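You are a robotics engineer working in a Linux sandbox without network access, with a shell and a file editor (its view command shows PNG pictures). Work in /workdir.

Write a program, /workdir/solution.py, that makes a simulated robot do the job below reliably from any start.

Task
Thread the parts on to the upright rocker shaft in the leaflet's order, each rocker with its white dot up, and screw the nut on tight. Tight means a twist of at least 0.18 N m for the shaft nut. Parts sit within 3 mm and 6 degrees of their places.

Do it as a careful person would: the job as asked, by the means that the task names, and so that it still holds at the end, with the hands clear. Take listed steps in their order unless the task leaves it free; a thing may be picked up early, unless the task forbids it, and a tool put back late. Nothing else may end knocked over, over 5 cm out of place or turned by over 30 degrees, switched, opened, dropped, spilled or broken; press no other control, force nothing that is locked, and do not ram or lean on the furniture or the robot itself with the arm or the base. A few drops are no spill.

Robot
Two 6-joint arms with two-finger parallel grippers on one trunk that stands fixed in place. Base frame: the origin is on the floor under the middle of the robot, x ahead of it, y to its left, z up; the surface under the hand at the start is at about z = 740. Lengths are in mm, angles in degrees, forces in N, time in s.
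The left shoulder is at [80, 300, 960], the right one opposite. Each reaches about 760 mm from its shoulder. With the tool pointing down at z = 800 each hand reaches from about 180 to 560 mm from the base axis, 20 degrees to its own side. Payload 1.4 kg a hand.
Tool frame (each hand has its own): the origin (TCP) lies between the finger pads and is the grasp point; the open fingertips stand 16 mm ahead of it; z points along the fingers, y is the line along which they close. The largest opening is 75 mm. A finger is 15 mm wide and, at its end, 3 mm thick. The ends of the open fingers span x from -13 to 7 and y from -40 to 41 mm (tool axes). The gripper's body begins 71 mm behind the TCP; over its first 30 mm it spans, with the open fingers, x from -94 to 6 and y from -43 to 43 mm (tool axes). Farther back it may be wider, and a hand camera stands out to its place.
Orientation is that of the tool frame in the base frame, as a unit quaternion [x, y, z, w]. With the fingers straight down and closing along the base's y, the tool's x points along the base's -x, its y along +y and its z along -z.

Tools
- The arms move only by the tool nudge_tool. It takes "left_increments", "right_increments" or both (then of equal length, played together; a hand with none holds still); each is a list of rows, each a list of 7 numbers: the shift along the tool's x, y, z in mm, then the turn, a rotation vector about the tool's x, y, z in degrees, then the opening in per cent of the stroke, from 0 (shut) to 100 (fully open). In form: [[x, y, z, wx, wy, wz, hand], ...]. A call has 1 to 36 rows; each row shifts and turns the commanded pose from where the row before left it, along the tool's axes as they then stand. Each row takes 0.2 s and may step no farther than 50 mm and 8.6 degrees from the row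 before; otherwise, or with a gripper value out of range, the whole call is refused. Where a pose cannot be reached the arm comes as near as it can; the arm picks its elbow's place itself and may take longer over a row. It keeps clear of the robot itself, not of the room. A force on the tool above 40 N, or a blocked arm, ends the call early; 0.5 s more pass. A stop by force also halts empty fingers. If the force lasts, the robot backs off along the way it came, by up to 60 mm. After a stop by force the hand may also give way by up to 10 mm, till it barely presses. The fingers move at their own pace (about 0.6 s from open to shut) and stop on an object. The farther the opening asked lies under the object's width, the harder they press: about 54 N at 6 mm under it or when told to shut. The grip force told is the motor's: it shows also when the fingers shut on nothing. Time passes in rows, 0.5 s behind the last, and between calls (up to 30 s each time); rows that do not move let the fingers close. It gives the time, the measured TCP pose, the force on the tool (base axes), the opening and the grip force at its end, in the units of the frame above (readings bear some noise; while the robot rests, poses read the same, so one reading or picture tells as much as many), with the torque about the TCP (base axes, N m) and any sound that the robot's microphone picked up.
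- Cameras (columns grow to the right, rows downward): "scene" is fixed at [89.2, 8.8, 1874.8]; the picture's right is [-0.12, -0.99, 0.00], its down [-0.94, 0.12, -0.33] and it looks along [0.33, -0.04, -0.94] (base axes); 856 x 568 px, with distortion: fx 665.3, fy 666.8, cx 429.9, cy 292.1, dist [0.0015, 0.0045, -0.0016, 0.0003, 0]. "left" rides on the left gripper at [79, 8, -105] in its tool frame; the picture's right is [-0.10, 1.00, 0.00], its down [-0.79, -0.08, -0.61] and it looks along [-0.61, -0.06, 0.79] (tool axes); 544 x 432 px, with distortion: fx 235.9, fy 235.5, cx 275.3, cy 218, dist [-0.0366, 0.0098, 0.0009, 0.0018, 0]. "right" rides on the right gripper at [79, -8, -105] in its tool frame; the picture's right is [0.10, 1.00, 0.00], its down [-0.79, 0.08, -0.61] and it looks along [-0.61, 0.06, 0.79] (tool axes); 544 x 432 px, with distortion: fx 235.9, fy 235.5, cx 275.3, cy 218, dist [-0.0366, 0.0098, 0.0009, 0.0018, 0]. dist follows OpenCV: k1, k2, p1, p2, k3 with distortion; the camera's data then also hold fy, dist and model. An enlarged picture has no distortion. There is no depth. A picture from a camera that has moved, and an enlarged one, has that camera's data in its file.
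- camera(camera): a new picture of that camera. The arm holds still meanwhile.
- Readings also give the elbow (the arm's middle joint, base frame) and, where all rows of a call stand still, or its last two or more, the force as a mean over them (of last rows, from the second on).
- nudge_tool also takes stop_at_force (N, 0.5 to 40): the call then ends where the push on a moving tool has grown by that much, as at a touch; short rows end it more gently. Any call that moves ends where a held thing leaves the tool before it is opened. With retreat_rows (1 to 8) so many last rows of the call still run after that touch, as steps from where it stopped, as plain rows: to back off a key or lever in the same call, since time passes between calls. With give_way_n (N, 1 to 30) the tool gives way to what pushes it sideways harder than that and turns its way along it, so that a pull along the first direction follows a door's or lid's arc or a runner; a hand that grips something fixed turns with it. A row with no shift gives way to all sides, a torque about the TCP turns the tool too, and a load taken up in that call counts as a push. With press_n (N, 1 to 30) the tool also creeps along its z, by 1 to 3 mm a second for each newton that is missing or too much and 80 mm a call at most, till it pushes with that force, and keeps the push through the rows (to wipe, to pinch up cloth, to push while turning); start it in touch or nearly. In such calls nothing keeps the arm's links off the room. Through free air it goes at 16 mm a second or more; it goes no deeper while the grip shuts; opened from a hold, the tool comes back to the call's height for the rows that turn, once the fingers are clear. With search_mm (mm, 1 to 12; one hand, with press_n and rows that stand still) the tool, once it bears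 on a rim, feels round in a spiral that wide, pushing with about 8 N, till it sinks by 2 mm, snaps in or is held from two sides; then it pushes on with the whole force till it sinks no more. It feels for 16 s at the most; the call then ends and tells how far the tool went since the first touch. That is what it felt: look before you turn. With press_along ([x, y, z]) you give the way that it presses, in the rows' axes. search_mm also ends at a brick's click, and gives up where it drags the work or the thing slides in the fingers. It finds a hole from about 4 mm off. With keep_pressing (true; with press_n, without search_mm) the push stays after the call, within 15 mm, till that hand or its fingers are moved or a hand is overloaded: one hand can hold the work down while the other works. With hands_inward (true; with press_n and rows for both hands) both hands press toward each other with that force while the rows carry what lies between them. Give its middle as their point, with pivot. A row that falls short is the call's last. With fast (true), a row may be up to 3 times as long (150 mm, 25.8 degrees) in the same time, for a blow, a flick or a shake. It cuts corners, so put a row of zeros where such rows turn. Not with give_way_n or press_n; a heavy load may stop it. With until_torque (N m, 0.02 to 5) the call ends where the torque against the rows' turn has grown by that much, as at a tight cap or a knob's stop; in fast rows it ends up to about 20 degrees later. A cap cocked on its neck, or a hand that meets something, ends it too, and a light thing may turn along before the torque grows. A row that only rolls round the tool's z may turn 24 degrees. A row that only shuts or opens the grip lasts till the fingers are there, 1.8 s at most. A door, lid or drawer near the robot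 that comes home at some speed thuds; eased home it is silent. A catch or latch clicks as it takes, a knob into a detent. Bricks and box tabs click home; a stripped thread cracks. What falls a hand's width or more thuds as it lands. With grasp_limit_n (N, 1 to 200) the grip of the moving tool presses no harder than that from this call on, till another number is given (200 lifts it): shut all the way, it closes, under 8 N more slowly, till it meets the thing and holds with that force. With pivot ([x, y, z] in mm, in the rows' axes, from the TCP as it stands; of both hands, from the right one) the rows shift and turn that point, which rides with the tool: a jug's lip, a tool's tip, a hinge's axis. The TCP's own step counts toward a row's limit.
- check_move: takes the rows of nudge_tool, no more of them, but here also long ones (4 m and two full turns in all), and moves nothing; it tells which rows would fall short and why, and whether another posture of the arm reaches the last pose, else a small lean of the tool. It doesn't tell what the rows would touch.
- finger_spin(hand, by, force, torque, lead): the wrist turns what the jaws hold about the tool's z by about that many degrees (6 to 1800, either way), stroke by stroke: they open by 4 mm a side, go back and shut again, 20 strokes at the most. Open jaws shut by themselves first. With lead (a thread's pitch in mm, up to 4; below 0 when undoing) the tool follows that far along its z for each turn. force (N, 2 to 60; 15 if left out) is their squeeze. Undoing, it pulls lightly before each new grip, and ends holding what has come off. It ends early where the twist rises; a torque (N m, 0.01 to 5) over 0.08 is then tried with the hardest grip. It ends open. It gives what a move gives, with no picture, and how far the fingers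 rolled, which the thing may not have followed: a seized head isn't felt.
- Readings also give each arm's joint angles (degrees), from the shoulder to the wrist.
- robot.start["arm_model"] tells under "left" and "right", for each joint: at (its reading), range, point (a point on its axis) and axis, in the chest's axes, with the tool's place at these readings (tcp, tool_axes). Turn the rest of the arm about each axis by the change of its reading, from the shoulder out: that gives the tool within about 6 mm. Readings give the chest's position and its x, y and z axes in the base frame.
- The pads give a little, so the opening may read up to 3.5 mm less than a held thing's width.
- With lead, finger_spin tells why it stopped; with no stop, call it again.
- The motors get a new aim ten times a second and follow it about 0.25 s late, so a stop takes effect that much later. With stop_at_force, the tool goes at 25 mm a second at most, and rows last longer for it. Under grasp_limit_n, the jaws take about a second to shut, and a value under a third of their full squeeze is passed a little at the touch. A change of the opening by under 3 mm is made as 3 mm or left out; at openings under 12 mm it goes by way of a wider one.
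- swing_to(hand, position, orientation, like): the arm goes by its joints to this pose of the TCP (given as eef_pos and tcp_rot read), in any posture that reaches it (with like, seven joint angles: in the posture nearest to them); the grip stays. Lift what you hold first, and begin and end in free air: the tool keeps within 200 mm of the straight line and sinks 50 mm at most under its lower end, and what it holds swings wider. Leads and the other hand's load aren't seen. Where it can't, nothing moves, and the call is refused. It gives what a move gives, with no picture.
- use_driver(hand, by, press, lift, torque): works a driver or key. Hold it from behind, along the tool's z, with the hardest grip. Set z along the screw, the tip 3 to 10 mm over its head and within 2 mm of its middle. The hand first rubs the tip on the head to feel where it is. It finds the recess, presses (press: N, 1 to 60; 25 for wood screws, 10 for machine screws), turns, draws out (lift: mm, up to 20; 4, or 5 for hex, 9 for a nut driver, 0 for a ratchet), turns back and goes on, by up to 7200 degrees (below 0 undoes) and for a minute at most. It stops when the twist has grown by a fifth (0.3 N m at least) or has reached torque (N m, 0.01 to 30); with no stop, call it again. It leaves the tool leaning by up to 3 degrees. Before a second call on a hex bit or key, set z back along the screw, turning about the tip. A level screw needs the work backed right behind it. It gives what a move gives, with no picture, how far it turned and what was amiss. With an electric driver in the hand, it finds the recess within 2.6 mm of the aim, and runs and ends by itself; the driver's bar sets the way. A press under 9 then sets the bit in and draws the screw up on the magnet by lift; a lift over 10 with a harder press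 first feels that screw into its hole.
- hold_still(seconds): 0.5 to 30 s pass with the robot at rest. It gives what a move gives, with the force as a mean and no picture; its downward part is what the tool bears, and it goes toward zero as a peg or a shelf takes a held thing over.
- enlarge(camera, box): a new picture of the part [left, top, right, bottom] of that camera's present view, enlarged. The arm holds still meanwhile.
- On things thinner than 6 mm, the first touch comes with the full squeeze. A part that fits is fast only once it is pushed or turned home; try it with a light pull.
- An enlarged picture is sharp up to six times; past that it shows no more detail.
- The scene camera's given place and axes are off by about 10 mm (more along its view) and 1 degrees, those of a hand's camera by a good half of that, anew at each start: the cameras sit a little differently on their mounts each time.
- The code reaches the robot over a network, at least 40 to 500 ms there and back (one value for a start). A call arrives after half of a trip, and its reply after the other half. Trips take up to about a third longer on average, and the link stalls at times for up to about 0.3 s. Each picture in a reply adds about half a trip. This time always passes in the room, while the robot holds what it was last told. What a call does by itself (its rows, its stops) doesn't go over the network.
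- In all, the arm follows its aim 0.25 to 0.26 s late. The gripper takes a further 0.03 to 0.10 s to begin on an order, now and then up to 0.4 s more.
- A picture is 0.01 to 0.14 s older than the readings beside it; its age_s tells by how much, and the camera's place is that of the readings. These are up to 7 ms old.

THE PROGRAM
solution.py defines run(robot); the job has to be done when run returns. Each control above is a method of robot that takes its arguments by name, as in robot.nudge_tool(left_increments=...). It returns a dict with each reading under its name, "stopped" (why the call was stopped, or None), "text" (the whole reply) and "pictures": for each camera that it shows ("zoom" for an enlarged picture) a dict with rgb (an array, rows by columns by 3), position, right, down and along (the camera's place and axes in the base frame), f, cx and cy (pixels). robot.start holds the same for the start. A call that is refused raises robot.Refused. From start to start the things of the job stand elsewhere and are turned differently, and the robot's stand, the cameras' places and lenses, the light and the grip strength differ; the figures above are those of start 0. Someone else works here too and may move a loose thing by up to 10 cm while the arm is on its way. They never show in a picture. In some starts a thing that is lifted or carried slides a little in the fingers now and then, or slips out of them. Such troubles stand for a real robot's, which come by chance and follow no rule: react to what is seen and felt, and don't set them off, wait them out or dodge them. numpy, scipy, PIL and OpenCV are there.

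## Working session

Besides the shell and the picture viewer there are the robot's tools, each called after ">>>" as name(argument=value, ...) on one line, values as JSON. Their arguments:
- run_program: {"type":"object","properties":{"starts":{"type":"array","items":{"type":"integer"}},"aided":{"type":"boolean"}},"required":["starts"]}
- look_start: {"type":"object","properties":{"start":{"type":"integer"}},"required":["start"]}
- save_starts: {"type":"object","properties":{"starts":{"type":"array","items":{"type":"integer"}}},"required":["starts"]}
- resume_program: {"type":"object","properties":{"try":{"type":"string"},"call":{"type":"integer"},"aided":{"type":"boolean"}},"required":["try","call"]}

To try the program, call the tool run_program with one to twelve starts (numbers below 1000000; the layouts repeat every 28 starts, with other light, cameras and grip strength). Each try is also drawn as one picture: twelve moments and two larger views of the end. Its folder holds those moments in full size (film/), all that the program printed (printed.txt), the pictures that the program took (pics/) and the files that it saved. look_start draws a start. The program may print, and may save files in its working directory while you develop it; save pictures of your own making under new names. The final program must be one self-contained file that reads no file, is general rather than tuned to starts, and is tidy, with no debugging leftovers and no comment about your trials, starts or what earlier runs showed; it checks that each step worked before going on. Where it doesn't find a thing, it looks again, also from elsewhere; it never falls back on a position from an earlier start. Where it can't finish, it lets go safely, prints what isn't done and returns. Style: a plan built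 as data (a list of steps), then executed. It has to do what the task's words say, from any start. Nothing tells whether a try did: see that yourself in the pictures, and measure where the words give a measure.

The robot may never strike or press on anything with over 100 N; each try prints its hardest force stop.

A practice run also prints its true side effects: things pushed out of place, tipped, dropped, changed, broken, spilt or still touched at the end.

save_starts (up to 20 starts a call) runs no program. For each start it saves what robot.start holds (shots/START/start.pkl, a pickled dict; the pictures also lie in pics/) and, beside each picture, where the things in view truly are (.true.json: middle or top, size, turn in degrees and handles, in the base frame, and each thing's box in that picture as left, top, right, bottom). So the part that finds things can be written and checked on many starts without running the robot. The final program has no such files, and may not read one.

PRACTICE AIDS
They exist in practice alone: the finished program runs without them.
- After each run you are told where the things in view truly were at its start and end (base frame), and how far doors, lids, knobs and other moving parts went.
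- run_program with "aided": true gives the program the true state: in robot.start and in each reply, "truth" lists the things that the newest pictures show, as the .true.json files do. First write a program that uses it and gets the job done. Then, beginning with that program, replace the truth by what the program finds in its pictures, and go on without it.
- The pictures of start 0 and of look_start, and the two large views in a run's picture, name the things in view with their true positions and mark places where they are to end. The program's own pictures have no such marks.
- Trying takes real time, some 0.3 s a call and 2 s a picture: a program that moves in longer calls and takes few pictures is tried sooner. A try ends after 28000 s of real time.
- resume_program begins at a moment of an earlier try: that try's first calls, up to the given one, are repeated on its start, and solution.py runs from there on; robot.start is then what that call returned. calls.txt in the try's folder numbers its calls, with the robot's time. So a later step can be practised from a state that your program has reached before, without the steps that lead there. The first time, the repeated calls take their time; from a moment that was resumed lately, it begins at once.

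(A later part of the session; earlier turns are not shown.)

```bash
cd /workdir && cat src/f_arm.py src/g_chart.py src/h_kinds.py
```

```text
# ---------------------------------------------------------------- arms

class Trouble(Exception):
    """A step did not go as it should."""


class Wire:
    """An open line of edges."""

    frame = np.eye(4)

    def __init__(self, corners):
        self.corners = corners

    def edges(self, eye, pitch):
        return [line_points(a, b, pitch) for a, b in zip(self.corners, self.corners[1:])]

    def holds(self, points):
        return np.zeros(points.shape[:-1], bool)


def error_rates(side, poses):
    """How the hand's true pose depends on errors of the joints, the arm's stand and the tool, and on sag."""
    _, points, axes = posture(side, poses)
    tcp, tool = poses[..., None, :3, 3], np.swapaxes(poses[..., :3, :3], -1, -2)
    stand = np.eye(3) + 0 * tool

    def turns(about, through):
        return np.concatenate([np.radians(np.cross(about, tcp - through)), about], -1)

    def shifts(along):
        return np.concatenate([along, 0 * along], -1)

    levers = ((points[..., 4:5, :] - points[..., 1:4, :]) * np.cross(axes[..., 1:4, :], UP)).sum(-1) / 300
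    sag = turns(axes, points)[..., 1:4, :] * (levers - [0.9, 0.6, 0.1])[..., None]
    return np.swapaxes(np.concatenate([turns(axes, points), sag, shifts(tool), turns(tool, tcp), shifts(stand),
                                       turns(stand[..., :2, :], points[..., :1, :])], -2), -1, -2)


ERROR_DOUBT = spread(1.5, 1.5, 1.5, 2.5, 2, 2, 0.6, 0.6, 1.5, 3, 2, 3, 0.6, 0.6, 0.6, 16, 14, 5, 0.8, 0.8)
LOCAL_DOUBT = spread(1.0, 1.0, 0.8, 0.2, 0.2, 0.2)
FRICTION = np.array([0.18, 0.53, 0.42, 0.35, 0.32, 0.2])     # degrees by which each joint trails its aim


class Arm:
    """One arm with its camera. It learns from its pictures how far its readings are off, and moves in true poses."""

    def __init__(self, robot, name):
        self.robot, self.name, self.side = robot, name, SIDES[name]
        self.error, self.doubt = np.zeros(len(ERROR_DOUBT)), ERROR_DOUBT.copy()
        self.take(robot.start)
        self.aim, self.grip = self.reading.copy(), 100.0
        self.lens = robot.start["pictures"][name]
        self.told_mount = inverse(self.reading) @ camera_pose(self.lens)
        self.mount = self.told_mount

    def take(self, reply):
        self.reply = reply
        self.reading = pose(reply[self.name + "_eef_pos"],
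                            Rotation.from_quat(reply[self.name + "_tcp_rot"]).as_matrix())
        self.opening, self.force = reply[self.name + "_opening"], np.array(reply[self.name + "_contact_force"])
        if reply["stopped"]:
            self.aim = self.reading.copy()

    def offset(self, poses, readings, sign):
        twist = sign * error_rates(self.side, readings) @ self.error
        result = poses.copy()
        result[..., :3, 3] += twist[..., :3]
        result[..., :3, :3] = Rotation.from_rotvec(twist[..., 3:], degrees=True).as_matrix() @ poses[..., :3, :3]
        return result

    @property
    def pose(self):
        return self.offset(self.reading, self.reading, 1)

    def readings_for(self, poses):
        return self.offset(poses, self.offset(poses, poses, -1), -1)

    def freedom(self, poses):
        readings = self.readings_for(poses)
        readings[..., 2, 3] += 5
        return freedom(posture(self.side, readings)[0])

    # -- moving

    def send(self, rows, **options):
        for first in range(0, len(rows), 36):
            self.take(self.robot.nudge_tool(**{self.name + "_increments": rows[first:first + 36]}, **options))
            if self.reply["stopped"]:
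                return False
        return True

    def rows_to(self, aim, step):
        change = difference(aim, self.aim)
        count = int(max(norm(change[:3]) / step, norm(change[3:]) / min(step / 2, 8))) + 1
        rows = []
        for _ in range(count):
            back = self.aim[:3, :3].T
            rows.append([*(back @ change[:3] / count).tolist(), *(back @ change[3:] / count).tolist(), self.grip])
            self.aim = moved(self.aim, change[:3] / count, change[3:] / count)
        return rows

    def rest(self, count=1):
        return [[0.0] * 6 + [self.grip]] * count

    def leading(self, reading, way):
        """The aim that brings the hand to a reading while its joints move this way."""
        signs = np.array([-self.side, 1, 1, 1, self.side, -self.side])
        lead = error_rates(self.side, reading)[:, :6] @ (signs * FRICTION * np.tanh(way / 0.2))
        return moved(reading, lead[:3], lead[3:])

    def follow(self, poses, step=40.0, free=True, **options):
        """Goes through true poses; False after a stop. A free move also shows where the robot's own aim lies."""
        readings = self.readings_for(np.array(poses))
        ways = np.diff(posture(self.side, np.array([self.reading, *readings]))[0], axis=0)
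        rows = [row for reading, way in zip(readings, ways) for row in self.rows_to(self.leading(reading, way), step)]
        if not self.send(rows + self.rest(), **options):
            return False
        if free:
            miss = difference(readings[-1], self.reading)
            lead = np.diff(posture(self.side, np.array([self.reading, self.aim]))[0], axis=0)
            trust = 1.0 if (np.abs(lead) > FRICTION + 0.7).any() else 0.1
            self.aim = moved(self.aim, -trust * miss[:3], -trust * miss[3:])
        return True

    def move(self, poses, step=40.0, **options):
        if not self.follow(poses, step, **options):
            raise Trouble(f"the {self.name} hand was stopped: {self.reply['stopped']}")

    def miss(self, target):
        return difference(target, self.pose)

    def settle(self, target, within=1.2, tries=4, **options):
        for _ in range(tries):
            if norm(self.miss(target)[:3]) < within and norm(self.miss(target)[3:]) < 0.7 * within:
                break
            self.move([target], 10.0, **options)

    def open_to(self, width, **options):
        self.grip = float(np.clip(width / 0.75, 0, 100))
        self.send(self.rest(), **options)

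    def route(self, target, room, load=()):
        """Poses along a free way to the target, or None."""
        ends = np.array([to_polar(self.side, self.pose), to_polar(self.side, target)])
        opening = max(self.opening, 0.75 * self.grip)
        end_poses = from_polar(self.side, ends)
        end_gaps, least_freedom = room.clearance(self.side, end_poses, opening, load), self.freedom(end_poses).min()

        def free(stops, pitch):
            poses = sweep(self.side, stops, pitch)
            if self.freedom(poses).min() < min(least_freedom - 3, 0):
                return False
            away = norm(poses[:, None, :3, 3] - end_poses[:, :3, 3])
            needed = np.minimum((end_gaps - 2 + 0.2 * away).min(1), 22)
            return (room.clearance(self.side, poses, opening, load) >= needed).all()

        rng = np.random.default_rng(0)
        ways = [list(ends)]
        for _ in range(400):
            stops = ends + np.c_[-rng.uniform(0, 1, 2) ** 2 * 260, rng.normal(0, 8, 2), np.zeros((2, 4))]
            stops[:, 2] = np.maximum(rng.uniform(-150, 120) + rng.normal(0, 15, 2), ends[:, 2] - 30)
            stops[:, 3:] += rng.uniform(0, 1, (2, 1)) ** 2 * ([0, 30, 0] - stops[:, 3:])
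            ways.append([ends[0], *stops, ends[1]])
        ways.sort(key=lambda stops: norm(np.diff(stops, axis=0) * [1, 7, 1, 2, 2, 2]).sum())
        return next((sweep(self.side, stops, 28.0) for stops in ways if free(stops, 45.0) and free(stops, 10.0)), None)

    def travel(self, target, room, load=()):
        way = self.route(target, room, load)
        if way is None:
            raise Trouble("there is no free way for the hand")
        self.move(way[1:])

    # -- looking

    def picture(self, points, margin=12.0):
        """An enlarged picture of the surroundings of some points."""
        whole = Picture(dict(self.lens, dist=None), self.pose @ self.mount)
        shot = zoom(self.robot, self.name, whole, points, margin, 4.0)
        self.reading = camera_pose(shot) @ inverse(self.told_mount)
        return Picture(shot, self.pose @ self.mount)

    def hide_hand(self, picture):
        for hull in fingers(round(self.opening)) + [PALM]:
            picture.hide(carry(self.pose, hull.corners))

    def calibrate_camera(self):
        """Finds from the outline of the open fingers where the camera sits on the hand."""
        shot = self.robot.enlarge(camera=self.name, box=[160, 150, 390, 330])["pictures"]["zoom"]
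        picture = Picture(shot, self.told_mount)
        edges = placed([Wire((FINGER_EDGE + [0, self.opening / 2, 0]) * [1, sign, 1]) for sign in (1, -1)], np.eye(4))
        (_, start), = search(picture, edges, [pose(self.told_mount[:3, 2] * d) for d in range(-30, 31, 2)], 20)
        fit = refine([picture], edges, start, spread(9, 6, 9, 0.4, 0.4, 0.4), prior=np.eye(4))
        self.mount = inverse(fit.frame) @ self.told_mount
        return fit.quality

    def rates_at(self, place):
        """How a thing at this place seems to move as the errors change."""
        rates = -error_rates(self.side, self.reading)
        rates[:3] += np.radians(np.cross(rates[3:].T, place - self.pose[:3, 3])).T
        return rates

    def doubt_at(self, place):
        rates = self.rates_at(place)
        return rates @ self.doubt @ rates.T + LOCAL_DOUBT

    def learn(self, fit, expected, doubt):
        """Corrects the errors from where a thing was seen; gives its pose as it seems after that."""
        in_hand = inverse(self.pose) @ fit.frame
        gain = self.doubt @ self.rates_at(expected[:3, 3]).T @ np.linalg.inv(doubt)
        self.error = self.error + gain @ difference(fit.frame, expected)
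        self.doubt = self.doubt - gain @ (doubt - fit.doubt) @ gain.T
        return self.pose @ in_hand


def zoom(robot, camera, whole, points, margin, most):
    pixels = whole.project(points)
    half = (np.ptp(pixels, axis=0) / 2 + margin * whole.scale(np.mean(points, 0))) / whole.size
    half = np.clip(half.max(), 0.5 / most, 0.5) * whole.size
    middle = np.clip((pixels.min(0) + pixels.max(0)) / 2, half, whole.size - half)
    corners = np.r_[middle - half, middle + half].round().astype(int).tolist()
    return robot.enlarge(camera=camera, box=corners)["pictures"]["zoom"]


# ---------------------------------------------------------------- the bench from above

TABLE, CELL = 740.0, 2.0
CELLS = np.stack(np.meshgrid(np.arange(60, 960, CELL), np.arange(-900, 560, CELL), [TABLE + 8], indexing="ij"), -1)[:, :, 0]


def cell_of(points):
    cells = np.round((np.asarray(points)[..., :2] - CELLS[0, 0, :2]) / CELL).astype(int)
    return tuple(np.moveaxis(np.clip(cells, 0, np.array(CELLS.shape[:2]) - 1), -1, 0))


def tones(rgb):
    """Redness, yellowness and brightness, on scales where wood varies by less than one."""
    red, green, blue = np.moveaxis(np.log(rgb.astype(np.float32) + 10), -1, 0)
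    return np.stack([(red - green) / 0.095, (green - blue) / 0.13, (red + green + blue) / 1.5], -1)


def largest(mask):
    labels, _ = ndimage.label(mask)
    return labels == np.bincount(labels[mask], minlength=2).argmax()


class Chart:
    """Where a picture shows bare wood, and where something lies on it."""

    def __init__(self, picture):
        pixels = picture.project(CELLS)
        self.seen = picture.shows(pixels)
        colour = tones(sample(cv2.GaussianBlur(picture.rgb, (0, 0), 0.5), pixels))
        middle = self.seen & (norm((CELLS[..., :2] - [450, -150]) / [200, 350]) < 1)
        warm = colour[middle & (colour[..., 1] > np.percentile(colour[middle][:, 1], 50))]
        wood = largest(self.seen & (norm((colour - np.median(warm, 0)) * [1, 1, 0.7]) < 1.3))
        for _ in range(3):
            weight = cv2.GaussianBlur(wood.astype(np.float32), (0, 0), 10)
            usual = cv2.GaussianBlur(colour * wood[..., None], (0, 0), 10) / (weight[..., None] + 1e-6)
            wood = self.seen & (weight > 0.02) & (norm(colour - usual) < 1)
            wood &= largest(ndimage.binary_dilation(wood, iterations=5))
        labels, _ = ndimage.label(ndimage.binary_opening(wood, iterations=2))
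        self.wood = (labels > 0) & (np.bincount(labels.ravel())[labels] * CELL ** 2 > 450)
        self.girth = cv2.GaussianBlur(ndimage.distance_transform_edt(~self.wood) * CELL, (0, 0), 1)

    def lumps(self, least, most):
        """(place, half width) of the things on the wood whose half width lies in this range; lines don't count."""
        peaks = (self.girth == ndimage.maximum_filter(self.girth, 11)) & self.seen
        peaks &= (self.girth >= least) & (self.girth <= most)
        found = []
        for place, girth in sorted(zip(CELLS[peaks] - 8 * UP, self.girth[peaks]), key=lambda lump: -lump[1]):
            ring = self.girth[cell_of(place + ring_points(16 + girth, 0, (16 + girth) * np.pi / 18.1)[0])]
            if np.minimum(ring[:18], ring[18:]).max() < girth - 1.8 and all(norm(place - p) > 15 for p, _ in found):
                found.append((place, girth))
        return found


# ---------------------------------------------------------------- the parts

class Kind:
    """A kind of part.

    height and width are its hub's; low is how high over its foot the fingertips take it. slants are the headings,
    from its own x, from which the fingers fit round the hub (None: any). balls cover it. Its paint, at the points
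    named, differs from wood in redness and yellowness by amounts within tint.
    """

    def __init__(self, name, shape, height, width, low, slants, balls, paint, tint):
        self.name, self.height, self.width, self.low, self.slants = name, height, width, low, slants
        self.solids = placed(shape, np.eye(4))
        self.balls = np.array([(0, 0, height / 2, width / 2 + 2)] + balls, float)
        self.paint, self.tint = np.array(paint, float), np.array(tint, float)
        lows, highs = self.balls[:, :2] - self.balls[:, 3:], self.balls[:, :2] + self.balls[:, 3:]
        self.hull = box((*lows.min(0), 0), (*highs.max(0), height))

    def balls_at(self, frame):
        return np.c_[carry(frame, self.balls[:, :3]), self.balls[:, 3]]

    def coloured_right(self, picture, frame):
        wood = frame[:3, 3] * [1, 1, 0] + TABLE * UP + ring_points(48, 0, 5)[0]
        paint, wood = (np.median(tones(sample(picture.rgb, picture.project(points))), 0)[:2]
                       for points in (carry(frame, self.paint), wood))
        return ((paint - wood > self.tint[:, 0]) & (paint - wood < self.tint[:, 1])).all()


def rocker_kind(name, nose, tint):
    return Kind(name, rocker(nose), 14, 25, 4, [a + b for a in (0, 180) for b in range(-24, 25, 8)],
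                [(18, 0, 7, 9), (nose, 0, 7, 9), (-25, 6, 7, 9), (-25, -6, 7, 9)],
                [(-14, 3, 12), (-14, -3, 12), (-18, 0, 12), (-17, 3, 12), (-17, -3, 12)], tint)


GREY = [(-3.4, 0.2), (-3.2, -0.7)]
INLET = rocker_kind("blue inlet rocker", 32, [(-20, -1.4), (-20, -1.8)])
EXHAUST = rocker_kind("red exhaust rocker", 36, [(0.2, 20), (-4, 0.5)])
PEDESTAL = Kind("pedestal", pedestal(), 18, 27.2, 6, [a + b for a in (90, -90) for b in range(-24, 25, 8)],
                [(x, -26, 9, 11) for x in (-17, 0, 17)], [(x, y, 18) for x in (-5, 0, 5) for y in (-17, -22)], GREY)
SPRING = Kind("spring", spring(), 20, 21.3, 8, None, [], ring_points(9, 19.5, 4)[0], [(-30, -1.8), (-1.4, 9)])
COLLAR = Kind("collar", collar(), 8, 25.8, 2, None, [], ring_points(10.2, 8, 4)[0], GREY)
NUT = Kind("nut", nut(), 14, 28.6, 5, None, [], ring_points(10, 14, 4)[0], [(-3, 3), (1.0, 20)])
KINDS = [INLET, EXHAUST, PEDESTAL, SPRING, COLLAR, NUT]
Part = namedtuple("Part", "kind frame")


def best_fit(picture, solids, guesses, reach, doubt, screens=(), pitch=1.2):
    """Tries all the guesses roughly, and the likeliest ones closely."""
    fits = []
    for _, rough in search(picture, solids, guesses, reach, screens, 1.0, 2 * pitch, keep=4):
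        turned = [moved(rough, spin=UP * angle) for angle in (-4, -2, 0, 2, 4)]
        (_, start), = search(picture, solids, turned, 2.5, screens, 4.0, 1.3 * pitch)
        fits.append(refine([picture], solids, start, doubt, screens, pitch=pitch))
    return max(fits, key=lambda fit: fit.quality)


def identify(picture, place, screens=()):
    """The part that lies near a place on the bench, or None."""
    found = [(0.0, None)]
    for kind in KINDS:
        guesses = [level(place, yaw) for yaw in (range(0, 360, 10) if kind.slants else [0])]
        fit = best_fit(picture, kind.solids, guesses, 25, spread(20, 20, 0, 0, 0, 20), screens)
        if kind.coloured_right(picture, fit.frame):
            merit = 3 * (fit.quality - 0.42) if kind.slants else fit.quality - (0.62 if kind is COLLAR else 0.5)
            found.append((merit, Part(kind, on_table(fit.frame, picture))))
    return max(found, key=lambda pair: pair[0])[1]


def on_table(frame, picture):
    """The frame moved along the line of sight to the height of the bench, and made level."""
    sight = frame[:3, 3] - picture.frame[:3, 3]
    return level(frame[:3, 3] + sight * (TABLE - frame[2, 3]) / sight[2], yaw_of(frame))
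```

```bash
cd /workdir && cat dev.py dbg.py exp.py
```

```text
import glob,pickle,json,sys,time
for f in sorted(glob.glob('/workdir/src/[a-y]_*.py')): exec(compile(open(f).read(),f,'exec'))
np.set_printoptions(precision=2,suppress=True,linewidth=200)
def draw(pic,solids,T,k=2,screens=(),gamma=.6,crop=True,im=None,col=(0,255,0),pitch=1.0):
    P,_=outline(solids,carry(inverse(T),pic.frame[:3,3]),pitch,[(s,inverse(T)@f) for s,f in screens]); uv=pic.project(carry(T,P))
    if im is None:
        im=(255*(pic.rgb[:,:,::-1]/255.)**gamma).astype(np.uint8); im=cv2.resize(im,None,fx=k,fy=k,interpolation=cv2.INTER_CUBIC)
    for u,v in uv[pic.shows(uv)]: cv2.circle(im,(int(round((u+.5)*k-.5)),int(round((v+.5)*k-.5))),1 if k>1 else 0,col,-1)
    if crop and pic.shows(uv).any():
        uv=uv[pic.shows(uv)]; a=np.maximum(uv.min(0)-12,0)*k; b=(uv.max(0)+12)*k; im=im[int(a[1]):int(b[1]),int(a[0]):int(b[0])]
    return im
def sheet(ims,out='/workdir/view/a.png',W=1700):
    rows=[[]]
    for im in ims:
        if sum(i.shape[1] for i in rows[-1])+im.shape[1]>W and rows[-1]: rows.append([])
        rows[-1].append(im[:,:W])
    o=[]
    for r in rows:
        H=max(i.shape[0] for i in r); x=np.hstack([np.pad(i,((0,H-i.shape[0]),(0,0),(0,0))) for i in r]); o.append(np.pad(x,((0,0),(0,W-x.shape[1]),(0,0))))
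    cv2.imwrite(out,np.vstack(o))
def load(s): return pickle.load(open(f'/workdir/shots/{s}/start.pkl','rb'))
def truth(s,c='scene'): return json.load(open(f'/workdir/shots/{s}/pics/000_{c}.true.json'))['things']
SH={'exhaust rocker':(rocker(36),(3.5,0)),'inlet rocker':(rocker(32),(1.5,0)),'shaft pedestal':(pedestal(),(0,-9)),'end collar':(collar(),(0,0)),'shaft nut':(nut(),(0,0)),'spacer spring':(spring(),(0,0))}
def tpose(t): return level([*t['centre'][:2],740],t['yaw'])@pose(-np.r_[SH[t['name']][1],0])
def tplate(s):
    if s%28==23: return level([340,-370,740],-135)
    c=[t['centre'] for t in truth(s%28) if t['name']=='new spacer'][0]; return level([c[0]+60,c[1]+370,740],-90)
def shot(path):
    d=json.load(open(path.replace('.png','.json'))); d['rgb']=cv2.imread(path)[:,:,::-1]; return d


# ---- debugging aids (development only)
import pickle, time
np.set_printoptions(precision=2,suppress=True,linewidth=220)
def draw(pic,solids,T,screens=(),im=None,col=(0,255,0),pitch=1.2):
    P,_=outline(solids,carry(inverse(T),pic.frame[:3,3]),pitch,[(s,inverse(T)@f) for s,f in screens]); uv=pic.project(carry(T,P))
    if im is None: im=(255*(pic.rgb[:,:,::-1]/255.)**.65).astype(np.uint8).copy()
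    for u,v in uv[pic.shows(uv)]: cv2.circle(im,(int(round(u)),int(round(v))),0,col,-1)
    return im
_n=[0]
def save(im,name):
    _n[0]+=1; cv2.imwrite(f'd{_n[0]:03d}_{name}.png',im)
class Spy:
    def __init__(s,r): s.r=r; s.start=r.start; s.Refused=r.Refused; s.n=0; s.f=open('log.txt','w')
    def __getattr__(s,k):
        def call(**kw):
            o=getattr(s.r,k)(**kw); s.n+=1
            if k=='nudge_tool':
                h='left' if 'left_increments' in kw else 'right'
                s.f.write(f"{s.n} t{o['time']} {h} rows{len(kw[h+'_increments'])} g{kw[h+'_increments'][-1][6]:.0f} { {a:b for a,b in kw.items() if 'incr' not in a} } pos{o[h+'_eef_pos']} o{o[h+'_opening']} gf{o[h+'_gripper_force']} F{o[h+'_contact_force']} T{o[h+'_torque']} heard={o.get('heard')} stop={o['stopped']}\n")
            else: s.f.write(f"{s.n} {k} {kw}\n")
            if o.get('truth'): s.truth=o['truth']
            s.f.flush(); return o
        return call
def run(robot):
    robot=Spy(robot); arms=[Arm(robot,'left'),Arm(robot,'right')]
    for a in arms:
        s=to_polar(a.side,a.pose); up=np.array([s[0],s[1],50,0,35,0]); inn=np.array([230,s[1],50,0,20,0]); out=np.array([230,70*a.side,50,0,20,0])
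        W=sweep(a.side,[s,up,inn,out],28); a.move(W[1:]); print(a.miss(W[-1]),a.freedom(W).min())
    r=robot.camera(camera='scene'); T=r['truth']; whole=r['pictures']['scene']; pic=Picture(whole); Z=[]; done=[]
    ch=Chart(pic)
    for p,g in ch.lumps(24,50): Z.append(zoom(robot,'scene',pic,[p,p+230*UP],70,6))
    for p,g in ch.lumps(7,22):
        if not any(Picture(z).shows(Picture(z).project(p+ring_points(50,0,30)[0])).all() for z in Z if z['f']>3500): Z.append(zoom(robot,'scene',pic,[p],10,6))
    pickle.dump((whole,Z,T),open('survey.pkl','wb'))
```

```bash
cd /workdir && cat exp_thread.py exp_nut.py t21.py t22.py; ls runs
```

```text
SH={'exhaust rocker':(rocker(36),(3.5,0)),'inlet rocker':(rocker(32),(1.5,0)),'shaft pedestal':(pedestal(),(0,-9)),'end collar':(collar(),(0,0)),'shaft nut':(nut(),(0,0)),'spacer spring':(spring(),(0,0))}
def tpose(t): return level([*t['centre'][:2],740],t['yaw'])@pose(-np.r_[SH[t['name']][1],0])
def see(arm,shape,frame,own,pts,name,tries=24,margin=12):
    S=placed(shape,np.eye(4)); D=arm.doubt_at(frame[:3,3])+own
    pic=arm.picture(carry(frame,pts),margin+2*np.sqrt(np.trace(D[:3,:3]))); arm.hide_hand(pic); t=time.process_time()
    fit=locate(pic,S,frame,D,tries=tries)
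    print(name,'q',round(fit.quality,2),'d',difference(fit.frame,frame),'sd',np.sqrt(np.diag(D)),'->',np.sqrt(np.diag(fit.doubt)),round(time.process_time()-t,2))
    save(draw(pic,S,fit.frame),name)
    return arm.learn(fit,frame,D)
def grasp(B,h,th,low=2.0):
    c,s=np.cos(np.radians(th)),np.sin(np.radians(th)); fw=turn([0,0,h])[:,0]
    return hand_pose(B[:3,3]+UP*(16*c+5*s+low)-fw*(16*s-5*c),h,th)
def say(a,t,T=None): print(t,'lead',difference(a.aim,a.reading),'miss',difference(T,a.pose) if T is not None else '','F',a.force,'o',a.opening,a.reply['stopped'] or '')
def run(robot):
    T=robot.start['truth']; sp=[t for t in T if t['name']=='new spacer'][0]['centre']; P=level([sp[0]+60,sp[1]+370,740],-90)
    L,R=Arm(robot,'left'),Arm(robot,'right')
    sh=np.array([[*P[:2,3],z,9] for z in range(750,968,8)]); room=Room([sh],[box((0,-2000,0),(2000,2000,765))])
    for a in (L,R):
        print('cam',a.calibrate_camera(),difference(a.mount,a.told_mount))
        a.travel(from_polar(a.side,[230,50*a.side,-10,0,10,0])[0],room)
    T=[t for t in robot.camera(camera='scene')['truth'] if t['name'] in SH]
    a=L; base=to_polar(a.side,P)[1]
    pts=[[x,y,0] for x in(-50,50) for y in (-40,40)]+[[0,0,228]]
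    for dh,r,z,th in ((0,170,170,10),(-40,150,230,25),(40,150,230,25),(0,110,245,35)):
        h=base+dh; G=hand_pose(P[:3,3]+turn([0,0,h])@[-r,0,z],h,th); a.travel(G,room); 
        see(a,plate()+shaft(),P,spread(0,0,0,0,0,0),pts,'plate',60 if dh==0 else 20)
    seat=SEAT; balls=[sh]
    def tr(): return [(t['name'],t['centre'],t['yaw'],t['tilt']) for t in robot.camera(camera='left')['truth'] if norm(np.array(t['centre'][:2])-P[:2,3])<25]
    for name,ht,low,light in (('inlet rocker',14,4,8),('shaft pedestal',18,8,5),('spacer spring',20,8,8),('shaft nut',14,5,0)):
        opts=[]
        for t in T:
            if t['name']!=name: continue
            B=tpose(t); ax=t['yaw']+(90 if 'ped' in name else 0)
            for h in (ax,ax+180) if name[-3:] in('ker','tal') else to_polar(a.side,B)[1]+np.arange(-60,61,10):
                G=grasp(B,h,35,low); opts.append((min(a.freedom(G),30)+min(Room([sh],[]).clearance(a.side,G[None],50)[0],20)*3,h,B,t))
        f,h,B,t=max(opts,key=lambda o:o[0]); print(name,f,h,B[:3,3],t['yaw']); shape=SH[name][0]; S=placed(shape,np.eye(4))
        a.open_to(48,grasp_limit_n=200); G=moved(grasp(B,h,35,low),[0,0,55]); a.travel(G,room)
        pp=[[x,y,z] for x in(-38,42) for y in(-32,15) for z in(0,18)] if name[-3:] in('ker','tal') else [[x,y,z] for x in(-14,14) for y in(-14,14) for z in(0,18)]
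        B=see(a,shape,B,spread(1,1,0,0,0,1),pp,'part'); G=grasp(B,h,35,low)
        a.follow([moved(G,[0,0,8])],12); a.settle(G,1.5); say(a,' fine',G)
        before=inverse(a.pose)@B
        a.open_to(0); a.follow([moved(G,[0,0,60])],12)
        hh=base; th=35
        A=level(P[:3,3]+[0,0,TIP+14],yaw_of(B)-h+hh); G=A@inverse(before); a.travel(G,room); a.settle(G,1.5); say(a,'over',G)
        pic=a.picture(np.vstack([carry(A,pp),P[:3,3]+[0,0,150]]),10); scr=placed(fingers(round(a.opening))+[PALM],a.pose)
        fit=locate(pic,S,a.pose@before,spread(2,2,2,2,2,2),scr); held=inverse(a.pose)@fit.frame; print('held q',fit.quality,difference(fit.frame,a.pose@before))
        im=draw(pic,S,fit.frame,scr); top=moved(P,[0,0,TIP]); SS=placed(shaft(seat),pose([0,0,-TIP])); D=a.doubt_at(top[:3,3]); fit=locate(pic,SS,top,D,tries=8)
        print('shaft q',fit.quality,difference(fit.frame,top)); save(draw(pic,SS,fit.frame,im=im,col=(255,0,255)),'over'); top=a.learn(fit,top,D)
        G=level(top[:3,3],yaw_of(a.pose@held))@inverse(held)
        a.follow([moved(G,[0,0,7])],6); a.follow([moved(G,[0,0,3])],6); say(a,'al',moved(G,[0,0,3])); lead=difference(a.aim,a.reading)
        def about(G,c,v): return pose(c)@pose(axes=turn(v))@pose(-c)@G
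        if name=='shaft nut': break
        a.follow([moved(G,[0,0,-55])],5,lead=lead); G=moved(G,[0,0,-55]); say(a,'on',G)
        a.open_to(0,grasp_limit_n=light); print(a.reply['left_gripper_force'],a.opening); c=top[:3,3]+[0,0,-55+(ht+low)/2]; y=G[:3,1].copy()
        for k in (8,16,25):
            a.follow([about(G,c,-y*k)],6,lead=lead); say(a,'lean',about(G,c,-y*k)); print('   ',a.reply['left_torque'])
        G=about(G,c,-y*25); print(tr()); hd=inverse(G)@level(top[:3,3]+[0,0,-55],yaw_of(top@pose()) *0+yaw_of(B)-h+hh)
        pic=a.picture(carry(a.pose@hd,pp),10); scr=placed(fingers(round(a.opening))+[PALM],a.pose); fit=locate(pic,S,a.pose@hd,spread(2,2,2,2,2,2),scr); print('held',fit.quality,difference(fit.frame,a.pose@hd),yaw_of(fit.frame),tilt_of(fit.frame)); save(draw(pic,S,fit.frame,scr),'lean')
        a.open_to(0,grasp_limit_n=15)
        D=TIP-55-seat
        for d in (D*.33,D*.66,D-10,D-3,D):
            a.follow([moved(G,[0,0,-d])],8,lead=lead); say(a,'down',moved(G,[0,0,-d]))
        print(tr()); a.open_to(a.opening+10); print(a.reply.get('heard'))
        G=moved(a.pose,-60*a.pose[:3,2]); a.follow([G],10,lead=lead); say(a,'back',G); print(tr())
        seat+=ht
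    for d in (0,2,4,6,8):
        a.follow([moved(G,[0,0,-d])],3,lead=lead); say(a,f'nut {d}',moved(G,[0,0,-d]))
    print(tr()); save(draw(a.picture([a.pose[:3,3]],25),S,np.eye(4)),'nut')
    c=top[:3,3]; z=-4
    for k in range(8):
        z0=(a.pose[2,3]-G[2,3])
        way=[moved(about(G,c,UP*an),[0,0,z0-2]) for an in (np.arange(0,-51,-5) if k==0 else np.arange(50,-51,-5))]
        a.follow(way,12,lead=lead); say(a,f'stroke {k} z {a.pose[2,3]-G[2,3]:.1f}',way[-1]); print('   ',a.reply['left_torque'],a.reply.get('heard'))
        z0=(a.pose[2,3]-G[2,3]); a.open_to(40); a.follow([moved(about(G,c,UP*an),[0,0,z0]) for an in np.arange(-50,51,10)],20,lead=lead*0); print(tr()); a.open_to(0,grasp_limit_n=20)
    save(draw(a.picture([a.pose[:3,3]],25),S,np.eye(4)),'nut')
SH={'exhaust rocker':(rocker(36),(3.5,0)),'inlet rocker':(rocker(32),(1.5,0)),'shaft pedestal':(pedestal(),(0,-9)),'end collar':(collar(),(0,0)),'shaft nut':(nut(),(0,0)),'spacer spring':(spring(),(0,0))}
def tpose(t): return level([*t['centre'][:2],740],t['yaw'])@pose(-np.r_[SH[t['name']][1],0])
def see(arm,shape,frame,own,pts,name,tries=24,margin=12):
    S=placed(shape,np.eye(4)); D=arm.doubt_at(frame[:3,3])+own
    pic=arm.picture(carry(frame,pts),margin+2*np.sqrt(np.trace(D[:3,:3]))); arm.hide_hand(pic); t=time.process_time()
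    fit=locate(pic,S,frame,D,tries=tries)
    print(name,'q',round(fit.quality,2),'d',difference(fit.frame,frame),'sd',np.sqrt(np.diag(D)),'->',np.sqrt(np.diag(fit.doubt)),round(time.process_time()-t,2))
    save(draw(pic,S,fit.frame),name)
    return arm.learn(fit,frame,D)
def grasp(B,h,th,low=2.0):
    c,s=np.cos(np.radians(th)),np.sin(np.radians(th)); fw=turn([0,0,h])[:,0]
    return hand_pose(B[:3,3]+UP*(16*c+5*s+low)-fw*(16*s-5*c),h,th)
def say(a,t,T=None): print(t,'lead',difference(a.aim,a.reading),'miss',difference(T,a.pose) if T is not None else '','F',a.force,'o',a.opening,a.reply['stopped'] or '')
def run(robot):
    robot=Spy(robot)
    T=robot.start['truth']; sp=[t for t in T if t['name']=='new spacer'][0]['centre']; P=level([sp[0]+60,sp[1]+370,740],-90)
    L,R=Arm(robot,'left'),Arm(robot,'right')
    sh=np.array([[*P[:2,3],z,9] for z in range(750,968,8)]); room=Room([sh],[box((0,-2000,0),(2000,2000,765))])
    for a in (L,R):
        print('cam',a.calibrate_camera(),difference(a.mount,a.told_mount))
        a.travel(from_polar(a.side,[230,50*a.side,-10,0,10,0])[0],room)
    T=[t for t in robot.camera(camera='scene')['truth'] if t['name'] in SH]
    a=L; base=to_polar(a.side,P)[1]
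    pts=[[x,y,0] for x in(-50,50) for y in (-40,40)]+[[0,0,228]]
    for dh,r,z,th in ((0,170,170,10),(-40,150,230,25),(40,150,230,25),(0,110,245,35)):
        h=base+dh; G=hand_pose(P[:3,3]+turn([0,0,h])@[-r,0,z],h,th); a.travel(G,room); 
        see(a,plate()+shaft(),P,spread(0,0,0,0,0,0),pts,'plate',60 if dh==0 else 20)
    def tr(): return [(t['name'],t['centre'],t['yaw'],t['tilt']) for t in robot.camera(camera='left')['truth'] if norm(np.array(t['centre'][:2])-P[:2,3])<25]
    def about(G,c,v): return pose(c)@pose(axes=turn(v))@pose(-c)@G
    name,low='shaft nut',5; t=[t for t in T if t['name']==name][0]; B=tpose(t); opts=[]
    for h in to_polar(a.side,B)[1]+np.arange(-60,61,10):
        G=grasp(B,h,35,low); opts.append((min(a.freedom(G),30)+min(Room([sh],[]).clearance(a.side,G[None],50)[0],20)*3,h))
    f,h=max(opts); shape=SH[name][0]; S=placed(shape,np.eye(4)); pp=[[x,y,z] for x in(-14,14) for y in(-14,14) for z in(0,18)]
    for attempt in range(3):
        a.open_to(48,grasp_limit_n=200); G=moved(grasp(B,h,35,low),[0,0,55]); a.travel(G,room)
        B=see(a,shape,B,spread(8,8,0,0,0,1),pp,'part'); G=grasp(B,h,35,low); a.follow([moved(G,[0,0,10])],12,lead=a.droop)
        B=see(a,shape,B,spread(1,1,1,0,0,1),pp,'part'); G=grasp(B,h,35,low)
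        a.settle(G,1.5); say(a,' fine',G); before=inverse(a.pose)@B
        a.open_to(0); a.follow([moved(G,[0,0,60])],12,lead=a.droop); hh=base
        A=level(P[:3,3]+[0,0,TIP+24],yaw_of(B)-h+hh); G=A@inverse(before); a.travel(G,room); a.follow([moved(G,[0,0,-14])],8,lead=a.droop); say(a,'over',G)
        if a.opening>20: break
    pic=a.picture(np.vstack([carry(A,pp),P[:3,3]+[0,0,170]]),10); scr=placed(fingers(round(a.opening))+[PALM],a.pose)
    fit=locate(pic,S,a.pose@before,spread(2,2,2,2,2,2),scr); held=inverse(a.pose)@fit.frame; print('held q',fit.quality,difference(fit.frame,a.pose@before))
    im=draw(pic,S,fit.frame,scr); top=moved(P,[0,0,TIP]); SS=placed(shaft(),pose([0,0,-TIP])); D=a.doubt_at(top[:3,3]); fit=locate(pic,SS,top,D,tries=8)
    print('shaft q',fit.quality,difference(fit.frame,top)); save(draw(pic,SS,fit.frame,im=im,col=(255,0,255)),'over'); top=a.learn(fit,top,D)
    G=level(top[:3,3],yaw_of(a.pose@held))@inverse(held)
    for d in (5,2,0,-2,-4):
        a.follow([moved(G,[0,0,d])],3); say(a,f'nut {d}',moved(G,[0,0,d]))
    print(tr()); save(draw(a.picture([a.pose[:3,3]],25),S,np.eye(4)),'nut')
    c=top[:3,3]; G0=a.pose; z=0; prev=0; W=56; tq=lambda: a.reply['left_torque']
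    def at(an,dz): return moved(about(G0,c,UP*an),[0,0,dz])
    lead=difference(a.aim,a.reading)
    for k in range(26):
        way=[at(an,z-1.0) for an in np.linspace(prev,-W,int(abs(prev+W)/7.5)+2)[1:]]
        a.follow(way,16,lead=lead); print('stroke',k,'miss',difference(at(-W,z),a.pose),'F',a.force,tq(),a.reply.get('heard'),a.reply['stopped'],a.opening,a.reply['left_gripper_force'],a.reply['time'])
        z-=1.5*(prev+W)/360
        a.open_to(44); print('  ',tq(),tr())
        a.follow([at(an,z) for an in np.linspace(-W,W,16)[1:]],16,lead=a.droop); m=difference(at(W,z),a.pose); a.settle(at(W,z),1.5,2); print('   back',m,difference(at(W,z),a.pose),difference(a.aim,a.reading),tq())
        a.open_to(0,grasp_limit_n=12 if k<22 else 20); prev=W; lead=difference(a.aim,a.reading)*.5+a.droop*.5
        if a.opening<20: break
    save(draw(a.picture([a.pose[:3,3]],25),S,np.eye(4)),'nut')
    a.open_to(50); a.follow([moved(a.pose,[0,0,50])],10)
from dev import *
for s in map(int,sys.argv[1:]):
    whole,Z,T=pickle.load(open(f'runs/017_start{s}/survey.pkl','rb')); W=Picture(whole); ch=Chart(W); Z=[Picture(z) for z in Z]
    for p,g in ch.lumps(7,22):
        zs=[z for z in Z if z.f>3500 and z.shows(z.project(p+ring_points(50,0,30)[0])).all()]
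        if not zs: continue
        t0=time.time(); t=min(T,key=lambda t:norm(np.array(t['centre'][:2])-p[:2])); o=[]
        for k in KINDS:
            f=best_fit(zs[0],k.solids,[level(p,y) for y in (range(0,360,10) if k.slants else [0])],25,spread(20,20,0,0,0,20)); o.append(f"{k.name[:3]} {f.quality:.2f}{'*' if k.coloured_right(zs[0],f.frame) else ' '}")
        r=identify(zs[0],p)
        print(s,t['name'][:14].ljust(14) if norm(np.array(t['centre'][:2])-p[:2])<50 else '-'*14,*o,'=>',r and r.kind.name[:8],r and r.kind.slants and round(wrap(yaw_of(r.frame)-t['yaw'])),round((time.time()-t0)/2,1))
from dev import *
for s,pts in ((21,[(173,485),(742,378)]),(23,[(568,253),(600,560)]),(0,[(135,515),(710,440)]),(41,[(135,390),(677,448)])):
    W=Picture(pickle.load(open(f'runs/016_start{s}/survey.pkl','rb'))[0])
    for z in (860,):
        out=[]
        for u,v in pts:
            r=W.frame[:3,:3]@np.r_[(np.array([u,v])-W.middle)/W.f,1]; out.append(W.frame[:3,3]+r*(z-W.frame[2,3])/r[2])
        print(s,W.frame[:3,3],out)
002_start1
004_start0
005_start2
006_start2
007_start2
008_start10
008_start2
008_start20
009_start2
010_start2
011_start12
011_start14
011_start2
012_start2
013_start2
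014_start2
015_start12
015_start2
016_start0
016_start21
016_start23
016_start35
016_start41
016_start5
017_start21
017_start41
017_start5
017_start51
```

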